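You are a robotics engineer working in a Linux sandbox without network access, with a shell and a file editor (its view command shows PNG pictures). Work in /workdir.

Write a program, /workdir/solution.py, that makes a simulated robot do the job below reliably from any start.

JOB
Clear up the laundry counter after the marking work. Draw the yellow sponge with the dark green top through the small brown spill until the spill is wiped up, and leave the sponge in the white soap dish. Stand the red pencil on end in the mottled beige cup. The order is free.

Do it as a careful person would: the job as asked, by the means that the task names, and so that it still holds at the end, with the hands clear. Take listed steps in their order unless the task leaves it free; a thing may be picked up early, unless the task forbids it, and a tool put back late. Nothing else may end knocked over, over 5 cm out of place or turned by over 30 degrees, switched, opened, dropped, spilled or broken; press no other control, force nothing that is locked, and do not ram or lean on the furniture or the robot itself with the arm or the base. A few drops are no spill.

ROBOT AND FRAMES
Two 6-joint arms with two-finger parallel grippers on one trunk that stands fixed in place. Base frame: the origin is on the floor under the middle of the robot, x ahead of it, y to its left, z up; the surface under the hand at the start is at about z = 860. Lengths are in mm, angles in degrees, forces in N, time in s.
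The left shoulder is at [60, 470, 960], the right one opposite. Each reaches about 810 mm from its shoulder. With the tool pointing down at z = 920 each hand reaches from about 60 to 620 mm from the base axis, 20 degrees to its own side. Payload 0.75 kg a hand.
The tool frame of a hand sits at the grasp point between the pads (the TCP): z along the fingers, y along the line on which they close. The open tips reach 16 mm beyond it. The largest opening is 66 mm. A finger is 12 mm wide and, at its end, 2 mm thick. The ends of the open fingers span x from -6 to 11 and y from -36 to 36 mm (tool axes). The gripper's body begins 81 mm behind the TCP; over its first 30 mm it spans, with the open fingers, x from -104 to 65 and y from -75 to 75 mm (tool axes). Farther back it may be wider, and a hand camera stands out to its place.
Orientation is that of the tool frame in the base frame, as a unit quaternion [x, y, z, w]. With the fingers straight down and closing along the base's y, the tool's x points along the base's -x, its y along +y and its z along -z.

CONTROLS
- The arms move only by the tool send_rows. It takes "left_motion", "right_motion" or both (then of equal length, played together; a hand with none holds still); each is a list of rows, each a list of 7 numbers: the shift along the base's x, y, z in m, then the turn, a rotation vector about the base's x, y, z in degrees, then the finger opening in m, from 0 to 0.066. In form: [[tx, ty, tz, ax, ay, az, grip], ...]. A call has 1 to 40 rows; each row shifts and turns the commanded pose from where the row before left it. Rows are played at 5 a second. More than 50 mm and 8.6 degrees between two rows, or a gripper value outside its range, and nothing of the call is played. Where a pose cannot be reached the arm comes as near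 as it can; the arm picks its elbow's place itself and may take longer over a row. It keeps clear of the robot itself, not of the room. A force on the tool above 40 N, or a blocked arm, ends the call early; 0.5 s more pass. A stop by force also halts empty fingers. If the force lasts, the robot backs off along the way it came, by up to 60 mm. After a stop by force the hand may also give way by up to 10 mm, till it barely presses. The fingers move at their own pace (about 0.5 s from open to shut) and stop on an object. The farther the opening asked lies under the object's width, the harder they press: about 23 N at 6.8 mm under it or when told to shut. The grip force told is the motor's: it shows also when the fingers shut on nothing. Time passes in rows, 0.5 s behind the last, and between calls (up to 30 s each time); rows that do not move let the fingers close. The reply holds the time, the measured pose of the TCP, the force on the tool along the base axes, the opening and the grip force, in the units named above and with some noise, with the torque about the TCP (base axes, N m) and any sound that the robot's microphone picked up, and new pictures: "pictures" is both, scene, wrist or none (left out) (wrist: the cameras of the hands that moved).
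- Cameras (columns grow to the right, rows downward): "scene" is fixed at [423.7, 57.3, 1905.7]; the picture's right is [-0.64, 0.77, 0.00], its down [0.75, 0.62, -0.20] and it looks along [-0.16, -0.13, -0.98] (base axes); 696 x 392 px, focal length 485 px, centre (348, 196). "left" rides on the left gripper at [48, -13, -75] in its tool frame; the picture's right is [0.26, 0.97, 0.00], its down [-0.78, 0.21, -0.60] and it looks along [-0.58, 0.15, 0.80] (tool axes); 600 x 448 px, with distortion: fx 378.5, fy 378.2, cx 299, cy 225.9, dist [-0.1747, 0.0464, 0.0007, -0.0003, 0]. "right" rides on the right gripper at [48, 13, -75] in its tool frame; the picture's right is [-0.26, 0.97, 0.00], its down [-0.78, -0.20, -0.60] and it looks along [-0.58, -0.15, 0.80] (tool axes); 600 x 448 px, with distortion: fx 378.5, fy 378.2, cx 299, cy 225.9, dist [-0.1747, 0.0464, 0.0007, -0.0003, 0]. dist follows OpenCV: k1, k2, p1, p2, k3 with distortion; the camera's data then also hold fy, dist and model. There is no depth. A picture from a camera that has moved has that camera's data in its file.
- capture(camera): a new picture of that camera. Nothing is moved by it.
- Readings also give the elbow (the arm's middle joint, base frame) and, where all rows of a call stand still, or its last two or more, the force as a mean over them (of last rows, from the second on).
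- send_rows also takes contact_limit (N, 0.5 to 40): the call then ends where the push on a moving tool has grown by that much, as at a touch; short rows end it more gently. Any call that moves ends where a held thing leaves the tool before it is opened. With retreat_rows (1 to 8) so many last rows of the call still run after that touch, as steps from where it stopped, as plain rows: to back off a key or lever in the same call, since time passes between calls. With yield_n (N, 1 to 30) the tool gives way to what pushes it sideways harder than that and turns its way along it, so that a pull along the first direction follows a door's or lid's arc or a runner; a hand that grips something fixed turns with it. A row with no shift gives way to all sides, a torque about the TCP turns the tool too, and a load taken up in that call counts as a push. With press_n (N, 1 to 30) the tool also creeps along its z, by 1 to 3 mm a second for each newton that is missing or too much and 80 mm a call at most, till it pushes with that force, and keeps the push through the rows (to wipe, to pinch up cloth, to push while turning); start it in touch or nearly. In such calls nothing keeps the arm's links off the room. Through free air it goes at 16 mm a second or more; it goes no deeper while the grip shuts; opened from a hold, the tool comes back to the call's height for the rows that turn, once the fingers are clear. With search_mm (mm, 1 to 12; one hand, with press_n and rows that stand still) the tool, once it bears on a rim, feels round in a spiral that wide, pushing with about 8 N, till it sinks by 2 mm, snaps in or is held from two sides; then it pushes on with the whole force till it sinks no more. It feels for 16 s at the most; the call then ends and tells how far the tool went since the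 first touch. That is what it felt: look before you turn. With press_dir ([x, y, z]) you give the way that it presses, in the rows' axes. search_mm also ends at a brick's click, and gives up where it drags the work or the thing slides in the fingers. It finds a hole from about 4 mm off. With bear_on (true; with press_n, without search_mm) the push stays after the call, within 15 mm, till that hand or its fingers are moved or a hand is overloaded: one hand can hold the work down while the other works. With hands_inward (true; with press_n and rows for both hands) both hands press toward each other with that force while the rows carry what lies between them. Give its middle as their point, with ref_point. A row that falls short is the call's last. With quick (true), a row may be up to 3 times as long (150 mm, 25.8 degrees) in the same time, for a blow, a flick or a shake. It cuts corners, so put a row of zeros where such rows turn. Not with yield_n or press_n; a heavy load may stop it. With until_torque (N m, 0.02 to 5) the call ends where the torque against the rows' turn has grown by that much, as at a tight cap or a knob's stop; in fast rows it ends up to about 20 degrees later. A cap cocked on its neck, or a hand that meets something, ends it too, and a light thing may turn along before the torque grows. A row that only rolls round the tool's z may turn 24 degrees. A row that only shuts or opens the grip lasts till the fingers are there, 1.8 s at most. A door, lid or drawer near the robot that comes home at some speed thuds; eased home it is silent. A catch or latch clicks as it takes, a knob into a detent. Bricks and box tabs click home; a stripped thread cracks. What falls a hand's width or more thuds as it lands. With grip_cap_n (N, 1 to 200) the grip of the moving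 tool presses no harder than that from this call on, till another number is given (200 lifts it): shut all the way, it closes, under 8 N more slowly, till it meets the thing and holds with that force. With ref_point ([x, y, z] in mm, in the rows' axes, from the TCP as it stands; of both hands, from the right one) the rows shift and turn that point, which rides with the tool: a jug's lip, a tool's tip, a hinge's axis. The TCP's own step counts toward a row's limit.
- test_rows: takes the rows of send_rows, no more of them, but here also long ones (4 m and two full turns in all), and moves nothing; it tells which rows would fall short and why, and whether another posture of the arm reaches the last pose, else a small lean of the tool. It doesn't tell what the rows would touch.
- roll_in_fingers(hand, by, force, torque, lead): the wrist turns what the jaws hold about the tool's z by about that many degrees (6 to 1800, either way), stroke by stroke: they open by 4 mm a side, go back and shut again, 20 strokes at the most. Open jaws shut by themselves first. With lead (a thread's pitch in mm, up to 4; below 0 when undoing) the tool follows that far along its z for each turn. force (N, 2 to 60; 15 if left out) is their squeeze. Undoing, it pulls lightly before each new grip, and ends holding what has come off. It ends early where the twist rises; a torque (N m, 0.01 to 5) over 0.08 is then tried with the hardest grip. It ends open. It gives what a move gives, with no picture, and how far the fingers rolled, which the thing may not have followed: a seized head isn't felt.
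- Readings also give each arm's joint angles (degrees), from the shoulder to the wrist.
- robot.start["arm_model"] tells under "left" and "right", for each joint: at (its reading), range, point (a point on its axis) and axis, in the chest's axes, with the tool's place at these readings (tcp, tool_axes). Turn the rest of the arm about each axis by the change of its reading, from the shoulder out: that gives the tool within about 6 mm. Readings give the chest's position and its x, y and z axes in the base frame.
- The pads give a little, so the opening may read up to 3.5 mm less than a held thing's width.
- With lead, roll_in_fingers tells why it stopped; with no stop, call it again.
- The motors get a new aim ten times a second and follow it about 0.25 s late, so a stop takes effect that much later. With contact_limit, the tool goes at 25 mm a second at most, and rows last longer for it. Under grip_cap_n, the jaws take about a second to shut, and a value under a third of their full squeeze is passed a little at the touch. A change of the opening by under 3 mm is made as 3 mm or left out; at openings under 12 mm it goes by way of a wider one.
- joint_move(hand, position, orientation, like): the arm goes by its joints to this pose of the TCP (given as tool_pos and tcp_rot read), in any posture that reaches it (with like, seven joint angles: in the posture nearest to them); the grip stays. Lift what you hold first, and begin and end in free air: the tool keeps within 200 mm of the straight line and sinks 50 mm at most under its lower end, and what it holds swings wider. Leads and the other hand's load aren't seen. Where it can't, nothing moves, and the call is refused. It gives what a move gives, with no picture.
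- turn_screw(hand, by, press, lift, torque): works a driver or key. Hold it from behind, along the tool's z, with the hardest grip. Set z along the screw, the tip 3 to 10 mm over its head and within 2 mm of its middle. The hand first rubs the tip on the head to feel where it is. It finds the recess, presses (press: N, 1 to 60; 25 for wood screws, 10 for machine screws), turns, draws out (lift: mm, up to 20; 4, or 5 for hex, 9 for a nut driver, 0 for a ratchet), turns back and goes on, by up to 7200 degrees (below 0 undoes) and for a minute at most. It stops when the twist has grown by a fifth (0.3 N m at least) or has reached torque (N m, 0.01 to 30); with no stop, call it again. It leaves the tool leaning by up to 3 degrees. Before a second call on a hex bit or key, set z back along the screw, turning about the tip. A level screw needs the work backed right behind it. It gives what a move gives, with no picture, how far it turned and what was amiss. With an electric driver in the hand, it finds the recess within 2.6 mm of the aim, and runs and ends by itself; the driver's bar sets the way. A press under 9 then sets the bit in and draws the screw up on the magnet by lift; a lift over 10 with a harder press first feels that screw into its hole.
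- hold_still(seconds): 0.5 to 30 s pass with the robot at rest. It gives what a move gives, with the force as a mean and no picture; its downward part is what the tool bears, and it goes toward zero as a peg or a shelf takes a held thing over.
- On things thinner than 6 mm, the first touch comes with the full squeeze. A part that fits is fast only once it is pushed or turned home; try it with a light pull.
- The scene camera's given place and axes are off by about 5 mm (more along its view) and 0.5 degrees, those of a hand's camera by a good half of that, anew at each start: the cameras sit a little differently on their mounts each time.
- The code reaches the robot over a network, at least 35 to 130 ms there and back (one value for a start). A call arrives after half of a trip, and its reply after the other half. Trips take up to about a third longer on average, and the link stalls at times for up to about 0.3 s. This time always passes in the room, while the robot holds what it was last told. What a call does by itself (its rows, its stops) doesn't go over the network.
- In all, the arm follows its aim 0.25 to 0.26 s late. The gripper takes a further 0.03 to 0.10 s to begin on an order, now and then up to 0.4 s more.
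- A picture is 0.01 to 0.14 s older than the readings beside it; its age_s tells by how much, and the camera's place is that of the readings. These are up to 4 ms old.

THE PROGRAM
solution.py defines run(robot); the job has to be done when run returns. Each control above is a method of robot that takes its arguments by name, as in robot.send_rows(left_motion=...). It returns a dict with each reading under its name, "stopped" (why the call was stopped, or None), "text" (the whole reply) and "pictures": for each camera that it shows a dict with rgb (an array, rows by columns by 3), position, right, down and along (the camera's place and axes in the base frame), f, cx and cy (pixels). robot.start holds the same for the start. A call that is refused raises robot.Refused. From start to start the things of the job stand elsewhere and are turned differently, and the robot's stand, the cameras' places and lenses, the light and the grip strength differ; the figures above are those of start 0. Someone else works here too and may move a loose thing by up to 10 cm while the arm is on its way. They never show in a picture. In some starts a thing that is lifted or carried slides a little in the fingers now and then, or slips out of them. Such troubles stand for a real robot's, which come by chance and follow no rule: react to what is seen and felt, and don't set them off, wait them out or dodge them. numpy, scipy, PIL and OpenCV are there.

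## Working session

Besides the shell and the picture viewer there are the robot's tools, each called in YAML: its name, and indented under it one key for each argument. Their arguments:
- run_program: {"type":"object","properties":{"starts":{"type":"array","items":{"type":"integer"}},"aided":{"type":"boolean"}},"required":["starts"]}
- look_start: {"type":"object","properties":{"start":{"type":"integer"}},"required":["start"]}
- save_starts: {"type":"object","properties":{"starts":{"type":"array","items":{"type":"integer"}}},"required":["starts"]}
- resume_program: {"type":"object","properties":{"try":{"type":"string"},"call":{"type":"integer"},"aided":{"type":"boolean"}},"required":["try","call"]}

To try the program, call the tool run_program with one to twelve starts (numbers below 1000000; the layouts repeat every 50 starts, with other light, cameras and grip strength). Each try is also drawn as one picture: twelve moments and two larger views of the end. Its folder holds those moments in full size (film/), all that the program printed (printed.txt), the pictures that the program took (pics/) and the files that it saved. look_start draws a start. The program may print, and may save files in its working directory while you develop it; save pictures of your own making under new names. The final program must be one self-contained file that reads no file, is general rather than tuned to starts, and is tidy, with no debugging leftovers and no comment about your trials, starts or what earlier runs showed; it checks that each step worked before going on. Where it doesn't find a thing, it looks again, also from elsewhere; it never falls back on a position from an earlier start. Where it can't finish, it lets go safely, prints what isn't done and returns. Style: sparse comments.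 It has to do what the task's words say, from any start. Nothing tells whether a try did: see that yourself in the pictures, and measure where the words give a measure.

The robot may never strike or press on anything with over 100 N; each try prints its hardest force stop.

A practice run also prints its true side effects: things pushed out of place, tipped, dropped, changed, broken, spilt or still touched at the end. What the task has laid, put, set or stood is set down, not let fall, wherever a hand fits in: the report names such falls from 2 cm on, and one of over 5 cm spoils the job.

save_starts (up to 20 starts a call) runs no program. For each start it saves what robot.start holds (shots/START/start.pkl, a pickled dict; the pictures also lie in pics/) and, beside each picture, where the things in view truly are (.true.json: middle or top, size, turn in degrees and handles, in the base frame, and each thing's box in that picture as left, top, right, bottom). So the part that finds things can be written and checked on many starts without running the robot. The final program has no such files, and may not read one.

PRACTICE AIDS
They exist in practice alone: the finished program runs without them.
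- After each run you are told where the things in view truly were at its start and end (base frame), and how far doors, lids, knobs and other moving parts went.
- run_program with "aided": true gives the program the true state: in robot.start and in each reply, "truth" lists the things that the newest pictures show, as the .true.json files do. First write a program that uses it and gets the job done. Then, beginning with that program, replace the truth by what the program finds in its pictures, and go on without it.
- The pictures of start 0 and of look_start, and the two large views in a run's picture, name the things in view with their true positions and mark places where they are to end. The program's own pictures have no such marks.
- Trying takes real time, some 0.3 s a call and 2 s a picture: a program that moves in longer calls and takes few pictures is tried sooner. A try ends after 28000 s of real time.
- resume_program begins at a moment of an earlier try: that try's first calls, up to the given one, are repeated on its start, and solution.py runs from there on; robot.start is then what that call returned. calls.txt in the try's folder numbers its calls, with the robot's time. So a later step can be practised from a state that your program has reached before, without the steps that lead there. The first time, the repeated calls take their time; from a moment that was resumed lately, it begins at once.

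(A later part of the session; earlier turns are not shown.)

```bash
cd /workdir && ls src exp && wc -l src/*
```

```text
exp:
common.py
dbg.py
e10.py
e11.py
e12.py
e13.py
e2.py
e3.py
e4.py
e5.py
e6.py
e7.py
e8.py
e9.py

src:
a_geom.py
b_view.py
c_find.py
d_hand.py
e_fit.py
f_counter.py
g_sponge.py
h_pencil.py
w_run.py
   93 src/a_geom.py
   95 src/b_view.py
  181 src/c_find.py
  270 src/d_hand.py
  216 src/e_fit.py
  178 src/f_counter.py
  289 src/g_sponge.py
  203 src/h_pencil.py
   30 src/w_run.py
 1555 total
```

```bash
cd /workdir && cat src/a_geom.py src/b_view.py src/c_find.py src/d_hand.py
```

```text
"""Wipe the spill with the sponge, leave it in the soap dish, and stand the pencil in the cup."""
import copy
import itertools

import cv2
import numpy as np
from scipy import ndimage
from scipy.optimize import least_squares
from scipy.spatial.transform import Rotation

TABLE = 860.0
UP = np.array([0.0, 0.0, 1.0])
DOWN = np.diag([-1.0, 1.0, -1.0])
OPEN = 66.0
TIP = 16.0


def first(option):
    return option[0]


def turn(vector):
    return Rotation.from_rotvec(np.asarray(vector, float), degrees=True).as_matrix()


def turn_of(matrix):
    return Rotation.from_matrix(matrix).as_rotvec(degrees=True)


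def wrap(angle, period=360.0):
    return (angle + period / 2) % period - period / 2


def heading(vector):
    return float(np.degrees(np.arctan2(vector[1], vector[0])))


def toward(yaw):
    return np.array([np.cos(np.radians(yaw)), np.sin(np.radians(yaw)), 0.0])


def at(xy, z):
    return np.array([xy[0], xy[1], z], float)


def attitude(yaw, pitch=0.0):
    """Fingers down, the camera facing yaw; pitch swings the fingers toward yaw."""
    return turn([0, 0, yaw]) @ turn([0, -pitch, 0]) @ DOWN


def yaw_pitch(rot):
    yaw = heading(rot[:, 1]) - 90
    return yaw, float(np.degrees(np.arctan2(rot[:, 2] @ toward(yaw), -rot[2, 2])))


class Kinematics:
    def __init__(self, model, chest):
        self.used = [i for i, (low, high) in enumerate(model["range"]) if high > low]
        self.zero, self.limits, points, axes = (
            np.array(model[key], float)[self.used] for key in ("at", "range", "point", "axis"))
        self.points = points + chest
        self.axes = axes / np.linalg.norm(axes, axis=1, keepdims=True)
        self.tcp = np.array(model["tcp"]) + chest
        self.rot = Rotation.from_matrix(np.array(model["tool_axes"]).T).as_matrix()

    def forward(self, joints):
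        rot, shift, points, axes = np.eye(3), np.zeros(3), [], []
        steps = turn(self.axes * (joints - self.zero)[:, None])
        for point, axis, step in zip(self.points, self.axes, steps):
            points.append(rot @ point + shift)
            axes.append(rot @ axis)
            shift = shift + rot @ (point - step @ point)
            rot = rot @ step
        tcp, axes = rot @ self.tcp + shift, np.array(axes)
        jacobian = np.vstack([np.radians(np.cross(axes, tcp - np.array(points)).T), axes.T])
        return tcp, rot @ self.rot, jacobian

    def inverse(self, pos, rot, joints):
        """The joint angles for a pose, found from a nearby posture, or None."""
        joints = np.array(joints, float)
        for _ in range(25):
            tcp, now, jacobian = self.forward(joints)
            miss = np.r_[pos - tcp, turn_of(rot @ now.T)]
            if np.abs(miss).max() < 0.02:
                return joints
            step = np.linalg.solve(jacobian.T @ jacobian + 1e-3 * np.eye(6), jacobian.T @ miss)
            joints += step * min(1.0, 20 / np.abs(step).max())
        return None

    def margin(self, joints):
        if joints is None:
            return -1.0
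        return float(min((joints - self.limits[:, 0]).min(), (self.limits[:, 1] - joints).min()))


def tones(rgb):
    """Log red/green, log green/blue and log brightness, relative to the counter's wood."""
    log = np.log(rgb.astype(np.float32) + 6)
    tone = np.dstack([log[..., 0] - log[..., 1], log[..., 1] - log[..., 2], log[..., 1]])
    red, yellow, light = np.moveaxis(tone, 2, 0)
    wood = (red > 0.06) & (red < 0.36) & (yellow > 0.19) & (yellow < 0.55) & (light > 4.4)
    usual = np.median(tone[wood], axis=0) if wood.mean() > 0.02 else [0.15, 0.31, 5.0]
    return tone - np.float32(usual)


def ramp(value, zero, one):
    return np.clip((value - zero) / (one - zero), 0, 1)


def sample(image, uv, border=0.0):
    uv = np.float32(uv)
    return cv2.remap(image, uv[..., 0], uv[..., 1], cv2.INTER_LINEAR, borderValue=(border,) * 3)


class View:
    """A picture with its camera's pose."""

    def __init__(self, picture, rot=None, pos=None):
        self.rgb = picture["rgb"]
        self.tone = tones(self.rgb)
        self.focal = np.array([picture["f"], picture.get("fy", picture["f"])])
        self.centre = np.array([picture["cx"], picture["cy"]])
        self.dist = np.array(picture.get("dist", np.zeros(5)), float)
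        axes = np.array([picture["right"], picture["down"], picture["along"]], float).T
        self.rot = Rotation.from_matrix(axes).as_matrix() if rot is None else rot
        self.pos = np.array(picture["position"], float) if pos is None else pos
        self.free = np.ones(self.rgb.shape[:2], np.float32)

    def project(self, points, rot=None, pos=None):
        rot, pos = (self.rot, self.pos) if rot is None else (rot, pos)
        local = (np.asarray(points, float) - pos) @ rot
        depth = np.maximum(local[..., 2], 1e-3 + 0.2 * np.abs(local[..., :2]).max(-1))
        x, y = local[..., 0] / depth, local[..., 1] / depth
        k1, k2, p1, p2, k3 = self.dist
        r = x * x + y * y
        gain = 1 + r * (k1 + r * (k2 + r * k3))
        return self.centre + self.focal * np.stack(
            [x * gain + 2 * p1 * x * y + p2 * (r + 2 * x * x),
             y * gain + p1 * (r + 2 * y * y) + 2 * p2 * x * y], -1)

    def rays(self, uv):
        flat = ((np.asarray(uv, float) - self.centre) / self.focal).reshape(-1, 1, 2)
        flat = cv2.undistortPointsIter(flat, np.eye(3), self.dist, None, None, (3, 30, 1e-8))[:, 0]
        return np.c_[flat, np.ones(len(flat))] @ self.rot.T

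    def hit(self, uv, z):
        rays = self.rays(uv)
        return self.pos + rays * (z - self.pos[2]) / np.minimum(rays[:, 2:], -1e-3)


def edge_offsets(score, free, uv, normals, reach):
    """Along each normal, where score falls most steeply, and by how much."""
    steps = np.arange(-reach - 2, reach + 3)
    line = uv[:, None] + steps[None, :, None] * normals[:, None]
    profile, seen = sample(score, line), sample(free, line) > 0.99
    fall = (profile[:, :-4] + profile[:, 1:-3] - profile[:, 3:-1] - profile[:, 4:]) / 2
    fall *= seen[:, :-4] & seen[:, 4:]
    best = np.clip(np.argmax(fall * (1 - 0.3 * np.abs(steps[2:-2]) / reach), 1), 1, 2 * reach - 1)
    before, peak, after = (fall[np.arange(len(uv)), best + k] for k in (-1, 0, 1))
    nudge = np.clip(0.5 * (after - before) / np.maximum(2 * peak - before - after, 1e-6), -1, 1)
    return best - reach + nudge, peak * (before > 0) * (after > 0)


def fit_outline(outline, start, spread, stages, free, used=True):
    """Fit the parameters of outline(x) -> (points, points just outside) to edges, in stages of (score, reach).

    Returns them with the share of visible points that lie on an edge, and those edges' summed strength."""
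    x, spread = np.array(start, float), np.array(spread, float)
    for score, reach in stages:
        uv, outside = outline(x)
        normals = (outside - uv) / np.linalg.norm(outside - uv, axis=1, keepdims=True)
        offset, strength = edge_offsets(np.float32(score), free, uv, normals, reach)
        good = (strength > 0.09) & used
        if good.sum() < 8:
            return x, 0.0, 0
        edges, weight = uv + normals * offset[:, None], np.minimum(strength[good], 0.6)

        def misses(x):
            return ((outline(x)[0] - edges) * normals).sum(1)[good]

        def residuals(x):
            miss = misses(x)
            return np.r_[weight * miss / (1 + (miss / (0.3 * reach)) ** 2) ** 0.35, (x - start) / spread]

        x = least_squares(residuals, x, x_scale=spread, max_nfev=8).x
    close = np.abs(misses(x)) < 2.0
    visible = (sample(free, uv[None])[0] > 0.99) & used
    return x, close.sum() / max(1, visible.sum()), weight[close].sum()


CELL = 2.0
CORNER = np.array([200.0, -500.0])
GRID = CORNER + CELL * np.dstack(np.mgrid[:290, :510])

SPONGE = (47.5, 32.5, 7.0)  # half length, half width, corner radius
SPONGE_TOP = TABLE + 32
DISH = (55.0, 40.0, 20.0)
DISH_TOP = TABLE + 16
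PENCIL_HALF, PAINT_HALF, PENCIL_RADIUS = 65.0, 51.0, 4.5
CUP_RADIUS, CUP_INSIDE, CUP_TOP, CUP_FLOOR = 35.5, 31.5, TABLE + 90, TABLE + 7


class Thing:
    def __init__(self, xy, yaw=0.0, score=1.0):
        self.xy, self.yaw, self.score = np.array(xy[:2], float), float(yaw), float(score)

    def local(self, xy):
        return (np.asarray(xy)[..., :2] - self.xy) @ turn([0, 0, self.yaw])[:2, :2]


def box_distance(local, shape):
    """Signed distance from a rounded rectangle."""
    over = np.abs(local) - np.array(shape[:2]) + shape[2]
    return np.linalg.norm(np.maximum(over, 0), axis=-1) + np.minimum(over.max(-1), 0) - shape[2]


def green(tone):
    return ramp(tone[..., 0], -0.3, -0.8) * ramp(tone[..., 1], -0.25, 0.0)


def greenish(tone):
    """Green also where it is seen at a slant and looks pale."""
    return ramp(tone[..., 0] - 0.5 * np.minimum(tone[..., 1], 0), -0.13, -0.38)


def grey(tone):
    return ramp(tone[..., 1], -0.05, -0.19) * ramp(np.abs(tone[..., 0] + 0.12), 0.26, 0.16)


def white(tone):
    return grey(tone) * ramp(tone[..., 2], -1.2, -0.6)


def red(tone):
    return ramp(tone[..., 0] - 0.55 * np.maximum(tone[..., 1], 0), 0.2, 0.55)


def brown(tone):
    return ramp(tone[..., 1], 0.25, 0.6) * ramp(tone[..., 0], 0.12, 0.3) * (1 - red(tone))


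def wooden(tone):
    """Bare counter, in light or in shadow."""
    shade = np.clip(-tone[..., 2], 0, 1.2)
    return (ramp(np.abs(tone[..., 0] - 0.06 * shade), 0.2, 0.12)
            * ramp(np.abs(tone[..., 1] - 0.07 * shade - 0.03), 0.24, 0.15)
            * ramp(tone[..., 2], -2.2, -1.7))


def from_above(view, score, z):
    """score and the seen area, resampled onto the counter's grid at height z."""
    uv = view.project(np.dstack([GRID, np.full(GRID.shape[:2], z)]))
    seen = np.float32(sample(view.free, uv) > 0.99)
    return sample(np.float32(score), uv) * seen, seen


def best_box(view, score, z, shape, inner, outer, allowed, step=6):
    """The best place for a rounded rectangle with score in the band inner and none in outer."""
    score, seen = from_above(view, score, z)
    reach = int((np.hypot(*shape[:2]) + outer[1]) / CELL) + 1
    offsets = CELL * np.dstack(np.mgrid[-reach:reach + 1, -reach:reach + 1])
    best = Thing((0, 0), 0, -1)
    for yaw in range(0, 180, step):
        distance = box_distance(Thing((0, 0), yaw).local(offsets), shape)
        means = []
        for (low, high), least in ((inner, 0.8), (outer, 0.3)):
            kernel = np.float32((distance > low) & (distance <= high))
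            total, share = (cv2.filter2D(image, -1, kernel / kernel.sum(), borderType=cv2.BORDER_CONSTANT)
                            for image in (score, seen))
            means.append(total / np.maximum(share, least))
        fit = (means[0] - 1.3 * means[1]) * allowed
        cell = np.unravel_index(np.argmax(fit), fit.shape)
        if fit[cell] > best.score:
            best = Thing(GRID[cell], yaw, fit[cell])
    return best


def region(near=None, radius=160.0):
    inside = (GRID[..., 0] > 240) & (GRID[..., 0] < 730) & (np.abs(GRID[..., 1]) < 470)
    return inside if near is None else inside & (np.linalg.norm(GRID - near, axis=2) < radius)


def find_sponge(view, allowed):
    allowed = allowed & (GRID[..., 1] < 330)
    found = best_box(view, green(view.tone), SPONGE_TOP, SPONGE, (-99, -2), (4, 12), allowed)
    return found if found.score > 0.55 else None


def find_dish(view, allowed):
    found = best_box(view, white(view.tone), DISH_TOP - 4, DISH, (-99, -2), (4, 12), allowed)
    return found if found.score > 0.55 else None


def find_pencil(view, allowed):
    score = red(view.tone)
    shape, allowed = (PAINT_HALF, 3.0, 0.0), allowed & (GRID[..., 1] > GRID[..., 0] - 650)
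    found = best_box(view, score, TABLE + PENCIL_RADIUS, shape, (-99, 0), (6, 12), allowed, 4)
    if found.score < 0.35:
        return None
    weight = from_above(view, score, TABLE + PENCIL_RADIUS)[0]
    weight *= box_distance(found.local(GRID), (PAINT_HALF + 15, 10.0, 0.0)) < 0
    points, weight = GRID[weight > 0.3], weight[weight > 0.3]
    middle = np.average(points, 0, weight)
    axis = np.linalg.eigh(np.cov(points.T, aweights=weight))[1][:, 1]
    ends = np.percentile((points - middle) @ axis, [1, 99])
    return Thing(middle + axis * ends.mean(), heading(axis), found.score)


def ring(radius, count=48):
    angles = np.linspace(0, 2 * np.pi, count, endpoint=False)
    return radius * np.c_[np.cos(angles), np.sin(angles)]


def cup_outline(view, xy, rot=None, pos=None):
    """Points on the cup's silhouette, and points just outside them."""
    eye = view.pos if pos is None else pos
    normals = ring(1.0)
    facing = normals @ (eye[:2] - xy) > CUP_RADIUS
    z = np.where(facing, TABLE + 2, CUP_TOP)
    radius = np.where(facing, CUP_RADIUS - 1.5, CUP_RADIUS)[:, None]
    return [view.project(np.c_[xy + normals * (radius + out), z], rot, pos) for out in (0, 1)]


def find_cup(view, allowed):
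    """A pale ring at the rim's height, round a darker inside, on a grey body that stands on wood."""
    light, seen = from_above(view, view.tone[..., 2], CUP_TOP)
    pale = from_above(view, white(view.tone), CUP_TOP)[0]
    votes = np.zeros_like(light)
    for normal in ring(1.0, 32):
        def shifted(image, radius):
            shift = np.float32([[1, 0, -normal[1] * radius / CELL], [0, 1, -normal[0] * radius / CELL]])
            return cv2.warpAffine(image, shift, image.shape[::-1])
        rim = np.maximum(shifted(light, CUP_RADIUS - 1), shifted(light, CUP_RADIUS - 3))
        rise = ramp(rim - shifted(light, CUP_RADIUS - 8), 0.0, 0.2) * shifted(seen, CUP_RADIUS - 8)
        votes += rise * shifted(pale, CUP_RADIUS - 2) / 32
    votes *= allowed
    peaks = np.argwhere((votes == ndimage.maximum_filter(votes, 9)) & (votes > 0.2))
    best, body, wood = None, np.float32(1 - wooden(view.tone)), np.float32(wooden(view.tone))
    for cell in sorted(map(tuple, peaks), key=lambda c: -votes[c])[:12]:
        near = tuple(slice(max(c - 2, 0), c + 3) for c in cell)
        weight = np.maximum(votes[near] - 0.7 * votes[cell], 0).ravel()
        xy = np.average(GRID[near].reshape(-1, 2), 0, weight)
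        edge, outside = cup_outline(view, xy)
        filled = sample(body, (edge - 5 * (outside - edge))[None]).mean()
        alone = sample(wood, (edge + 7 * (outside - edge))[None]).mean()
        score = votes[cell] * (0.4 + 0.6 * filled) * (0.4 + 0.6 * alone)
        if score > 0.3 and (best is None or score > best.score):
            best = Thing(xy, 0, score)
    return best


def find_spill(view, allowed, least=250.0):
    """The grid points of the largest brown patch that lies on wood, or None."""
    wet = (from_above(view, brown(view.tone), TABLE)[0] > 0.5) & allowed
    wood = from_above(view, wooden(view.tone), TABLE)[0]
    labels, count = ndimage.label(ndimage.binary_opening(wet))
    best = None
    for label in range(1, count + 1):
        patch = labels == label
        area = patch.sum() * CELL ** 2
        if least < area < 12000 and (best is None or patch.sum() > len(best)):
            around = ndimage.binary_dilation(patch, iterations=5) & ~ndimage.binary_dilation(patch, iterations=2)
            if wood[around].mean() > 0.65:
                best = GRID[patch]
    return best


def is_clean(view, spill):
    return find_spill(view, region(spill.mean(0), 80), 60) is None


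ARM, WRIST = 604.0, 200.0  # from the shoulder to the wrist, and from there to the grasp point
FINGERTIP = np.array([8.0, 0.0, TIP])
SOFTNESS = np.array([0.3, 0.4, 0.15, 1.5, 0.6, 0.0])  # degrees per N m, for each joint
FRICTION = np.array([[-0.4, -3.3, -2.1, -0.1, -0.3, 0], [0.4, 1.8, 1.6, 0.1, 0.3, 0]])  # N m
FRICTION_PER_MM = np.array([[0, -0.006, 0, 0, 0, 0], [0, 0.002, 0, 0, 0, 0]])


class Trouble(Exception):
    """A step did not go as planned."""


def finger_outline(view, rot, pos):
    """Points on the silhouette of the open fingertips in a hand's picture, and points just outside."""
    front, back, outer = np.array([[8.1, 33, TIP], [-1.6, 33, TIP], [8.1, 35.4, TIP]])
    edges = ((outer + [5.9, 11.5, -28], outer), (front, back), (back, back + [-10.1, 2.8, -28]))
    steps = np.linspace(0.1, 0.9, 12)[:, None]
    points, outside = [], []
    for side in (1, -1):
        for start, end in edges:
            uv = view.project((start + (end - start) * steps) * [1, side, 1], rot, pos)
            along = (uv[-1] - uv[0]) / np.linalg.norm(uv[-1] - uv[0])
            points.append(uv)
            outside.append(uv + side * np.array([-along[1], along[0]]))
    return np.vstack(points), np.vstack(outside)


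def block(xs, ys, zs):
    """Points that fill a box."""
    axes = [np.linspace(low, high, int((high - low) / 28) + 2) for low, high in (xs, ys, zs)]
    return np.stack(np.meshgrid(*axes), -1).reshape(-1, 3)


BODY = np.vstack([block((-28, 28), (-76, 76), (-108, -81)), block((38, 66), (-26, 26), (-98, -68)),
                  block((-120, -40), (-26, 26), (-140, -90)), block((-45, 45), (-45, 45), (-245, -130))])


def fingers(opening):
    sections = (((-2, 8), (0, 3), TIP), ((-7, 11), (0, 8), 2), ((-12, 14), (0, 14), -12), ((-28, 28), (0, 27), -42))
    return np.array([(x, side * (opening / 2 + y), z)
                     for xs, ys, z in sections for x in xs for y in ys for side in (1, -1)])


def hull(pos, rot, opening, load=()):
    """Points all over the gripper and what it holds."""
    return pos + np.vstack([BODY, fingers(opening), *load]) @ rot.T


class Hand:
    def __init__(self, robot, side, readings):
        self.robot, self.side, self.readings = robot, side, readings
        self.kin = Kinematics(robot.start["arm_model"][side], np.array(robot.start["chest position"]))
        self.shoulder = self.kin.points[1]
        self.grip, self.load = OPEN, []
        self.tilt, self.lift = np.eye(3), 0.0  # how the hand truly lies against its readings
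        self.lens = View(robot.start["pictures"][side])
        self.eye_rot, self.eye_pos = self.rot.T @ self.lens.rot, (self.lens.pos - self.pos) @ self.rot

    def read(self, name):
        return np.array(self.readings[f"{self.side}_{name}"], float)

    @property
    def pos(self):
        return self.read("tool_pos") + self.lift * UP

    @property
    def rot(self):
        return self.tilt @ Rotation.from_quat(self.read("tcp_rot")).as_matrix()

    def solve(self, pos, rot, joints):
        return self.kin.inverse(pos - self.lift * UP, self.tilt.T @ rot, joints)

    @property
    def joints(self):
        rough = self.read("joint angles")[self.kin.used]
        fine = self.solve(self.pos, self.rot, rough)
        return rough if fine is None else fine

    @property
    def width(self):
        return float(self.read("gripper_width"))

    @property
    def holds(self):
        return self.read("gripper_force") > 1.5 and self.width > 3

    def outward(self, pos):
        return heading(np.asarray(pos)[:2] - self.shoulder[:2])

    def posture(self, pos, rot):
        """The joint angles for a pose with the elbow up and the wrist bent forward, or None."""
        wrist = pos - WRIST * rot[:, 2]
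        span = wrist - self.shoulder
        if np.linalg.norm(span) > ARM - 7:
            return None
        slope = np.degrees(np.arctan2(np.hypot(*span[:2]), span[2]))
        bend = np.degrees(np.arccos(np.linalg.norm(span) / ARM))
        rest = attitude(self.outward(wrist), 180 - slope - bend).T @ rot
        sign = self.kin.axes[0, 2]
        return self.solve(pos, rot, [sign * self.outward(wrist), slope - bend - 11, 2 * bend + 11,
                                     sign * heading(rest[:, 2]), np.degrees(np.arccos(np.clip(rest[2, 2], -1, 1))),
                                     sign * heading(rest[2] * [-1, 1, 0])])

    def reaches(self, pos, rot):
        joints = self.posture(pos, rot)
        return self.kin.margin(joints) > 2 and joints[4] > 12

    def lean_to_reach(self, pos, rot, pivot, most=40):
        """The least outward lean about pivot that brings a pose within reach, and that pose; or None."""
        for lean in range(0, most + 1, 4):
            swing = turn(-lean * toward(self.outward(pivot) + 90))
            pose = pivot + swing @ (pos - pivot), swing @ rot
            if self.reaches(*pose):
                return lean, pose
        return None

    def above(self, pos, rot, rise):
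        found = self.lean_to_reach(pos + rise * UP, rot, pos + rise * UP)
        if not found:
            raise Trouble("a place is out of reach")
        return found[1]

    def sweep(self, postures):
        """Poses on the way through postures, with the joints turning evenly."""
        poses = []
        for start, end in zip([self.joints] + postures, postures):
            speeds = [self.kin.forward(joints)[2] @ (end - start) for joints in np.linspace(start, end, 5)]
            count = max(max(np.linalg.norm(s[:3]) / 30, np.linalg.norm(s[3:]) / 6, 1) for s in speeds)
            for joints in np.linspace(start, end, int(np.ceil(count)) + 1)[1:]:
                pos, rot, _ = self.kin.forward(joints)
                poses.append((pos + self.lift * UP, self.tilt @ rot))
        return poses

    def line(self, stops, step):
        """Poses on the straight way through stops."""
        poses = []
        for (pos, rot), (next_pos, next_rot) in zip([(self.pos, self.rot)] + stops, stops):
            spin = turn_of(next_rot @ rot.T)
            count = int(max(np.linalg.norm(next_pos - pos) / step, np.linalg.norm(spin) / 6)) + 1
            poses += [(pos + (next_pos - pos) * k, turn(spin * k) @ rot) for k in np.arange(1, count + 1) / count]
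        return poses

    def strain(self):
        """How far each joint trails its command, and how far it does so when sliding back or forth."""
        tcp, rot, jacobian = self.kin.forward(self.joints)
        force, lever = self.read("ft_force"), WRIST * rot[:, 2]
        torque = np.degrees(jacobian[:3]).T @ force + jacobian[3:].T @ (
            1000 * self.read("wrist_torque") - np.cross(lever, force))
        stretch = np.linalg.norm((tcp - lever - self.shoulder)[:2]) - 390
        return -torque / 1000 * SOFTNESS, *((FRICTION + stretch * FRICTION_PER_MM) * SOFTNESS)

    def rows_for(self, poses):
        """Rows through as many poses as one call takes, each joint led by its friction."""
        rows, joints, (lag, low, high) = [], self.joints, self.strain()
        pos, rot, _ = self.kin.forward(joints + lag)
        for count, pose in enumerate(poses, 1):
            last, joints = joints, self.solve(*pose, joints)
            if joints is None:
                raise Trouble("a pose is out of reach")
            step = joints - last
            edge = np.where(step > 0, np.maximum(lag, high), np.minimum(lag, low))
            lag = lag + (edge - lag) * np.minimum(np.abs(step) / 0.15, 1)
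            next_pos, next_rot, _ = self.kin.forward(joints + lag)
            shift, spin = next_pos - pos, turn_of(next_rot @ rot.T)
            parts = int(max(np.linalg.norm(shift) / 48, np.linalg.norm(spin) / 8.3)) + 1
            rows += [[*(shift / 1000 / parts), *(spin / parts), self.grip / 1000]] * parts
            pos, rot = next_pos, next_rot
            if len(rows) > 34:
                break
        return rows[:40], count

    def play(self, poses, **options):
        """Move through poses; the reason for an early stop, or None."""
        for _ in range(12):
            rows, count = self.rows_for(poses)
            stopped = self.send(rows, **options)
            if stopped and ("left the tool" not in stopped or self.load and not self.holds):
                return stopped
            if stopped:  # soft foam sets that stop off without leaving the fingers
                count = np.argmin([np.linalg.norm(pos - self.pos) + 3 * np.linalg.norm(turn_of(rot @ self.rot.T))
                                   for pos, rot in poses[:count]])
            poses = poses[count:]
            if not poses:
                return None
        return "the move did not come to its end"

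    def send(self, rows, **options):
        try:
            reply = self.robot.send_rows(**{f"{self.side}_motion": np.array(rows, float).tolist()}, **options)
        except self.robot.Refused as refusal:
            raise Trouble(f"a move was refused ({refusal})") from refusal
        self.readings.update(reply)
        return reply["stopped"]

    def rest(self, rows=1, **options):
        return self.send([[0, 0, 0, 0, 0, 0, self.grip / 1000]] * rows, **options)

    def go(self, pos, rot=None, step=30.0, **options):
        return self.play(self.line([(pos, self.rot if rot is None else rot)], step), **options)

    def settle(self, pos, rot, tolerance=1.5, tries=6):
        """Work off what the joints' friction and sag leave of a move."""
        for _ in range(tries):
            if np.linalg.norm(pos - self.pos) < tolerance and np.linalg.norm(turn_of(rot @ self.rot.T)) < 1.5:
                break
            self.go(pos, rot)

    def set_grip(self, opening, rows=2, **options):
        self.grip = float(opening)
        return self.rest(rows, **options)

    def look(self):
        self.rest(pictures="wrist")
        view = View(self.readings["pictures"][self.side], self.rot @ self.eye_rot, self.pos + self.rot @ self.eye_pos)
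        view.free = self.past_fingers(self.width)
        return view

    def sees(self, points, pos, rot, margin):
        """Whether the camera would show all points from a pose, and nearly all past the open fingers."""
        uv = self.lens.project(points, rot @ self.eye_rot, pos + rot @ self.eye_pos)
        inside = (uv > margin).all() and (uv < np.array(self.lens.rgb.shape[1::-1]) - margin).all()
        return inside and sample(self.past_fingers(OPEN), uv[None]).mean() > 0.85

    def adopt(self, sighting, top):
        """Correct the hand's tilt and height by a thing known to lie level at top, and return that thing."""
        fix = turn(-sighting.tilt)
        centre = self.pos + fix @ (sighting.centre - self.pos)
        self.tilt, self.lift = fix @ self.tilt, self.lift + top - centre[2]
        return Thing(centre, sighting.yaw)

    def past_fingers(self, opening):
        free = np.full(self.lens.rgb.shape[:2], 255, np.uint8)
        blade = [(8.1, 0, TIP), (-1.6, 0, TIP), (8.1, 2.4, TIP), (19, 24, -36), (19, 0, -36), (-21, 0, -36)]
        root = [(x, y, z) for x in (-28, 28) for y in (0, 27) for z in (-38, -50)]
        for side in (1, -1):
            for corners in (np.array(blade), np.array(root)):
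                points = np.vstack([corners * k + corner * (1 - k) for corner in corners for k in (0.25, 0.5, 1)])
                uv = self.lens.project((points + [0, opening / 2, 0]) * [1, side, 1], self.eye_rot, self.eye_pos)
                cv2.fillConvexPoly(free, cv2.convexHull(np.int32(uv)), 0)
        return np.float32(cv2.erode(free, np.ones((9, 9))) > 0)

    def hide(self, view):
        """Mark what this arm covers in another camera's picture."""
        wrist, elbow = self.pos - WRIST * self.rot[:, 2], self.read("elbow")
        cube = block((-45, 45), (-45, 45), (-45, 45))
        parts = (hull(self.pos, self.rot, self.width, self.load), np.vstack([wrist + cube, elbow + cube]),
                 np.vstack([elbow + cube, self.shoulder + cube]))
        for points in parts:
            cv2.fillConvexPoly(view.free, cv2.convexHull(np.int32(view.project(points))), 0)

    def calibrate(self, views):
        """Find where the camera sits from the open fingertips, the only dark thing common to all views."""
        view = views[0]
        dark = ramp(np.max([v.rgb.max(2) for v in views], 0).astype(np.float32), 170, 30)
        soft = cv2.GaussianBlur(dark, (0, 0), 2)

        def contrast(pos):
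            uv, outside = finger_outline(view, self.eye_rot, pos)
            normals = 4 * (outside - uv)
            return (sample(soft, (uv - normals)[None]) - sample(soft, (uv + normals)[None])).mean()

        shifts = np.arange(-9, 9.1, 1.5)
        rough = max((self.eye_pos + self.eye_rot @ [a, b, 0] for a in shifts for b in shifts), key=contrast)
        x, share, _ = fit_outline(
            lambda x: finger_outline(view, self.eye_rot @ turn(x[3:]), rough + x[:3]), np.zeros(6),
            [4, 4, 4, 0.3, 0.3, 0.3], [(dark, reach) for reach in (10, 5, 3)], np.ones_like(dark))
        if share > 0.6:
            self.eye_pos, self.eye_rot = rough + x[:3], self.eye_rot @ turn(x[3:])
        return share > 0.6
```

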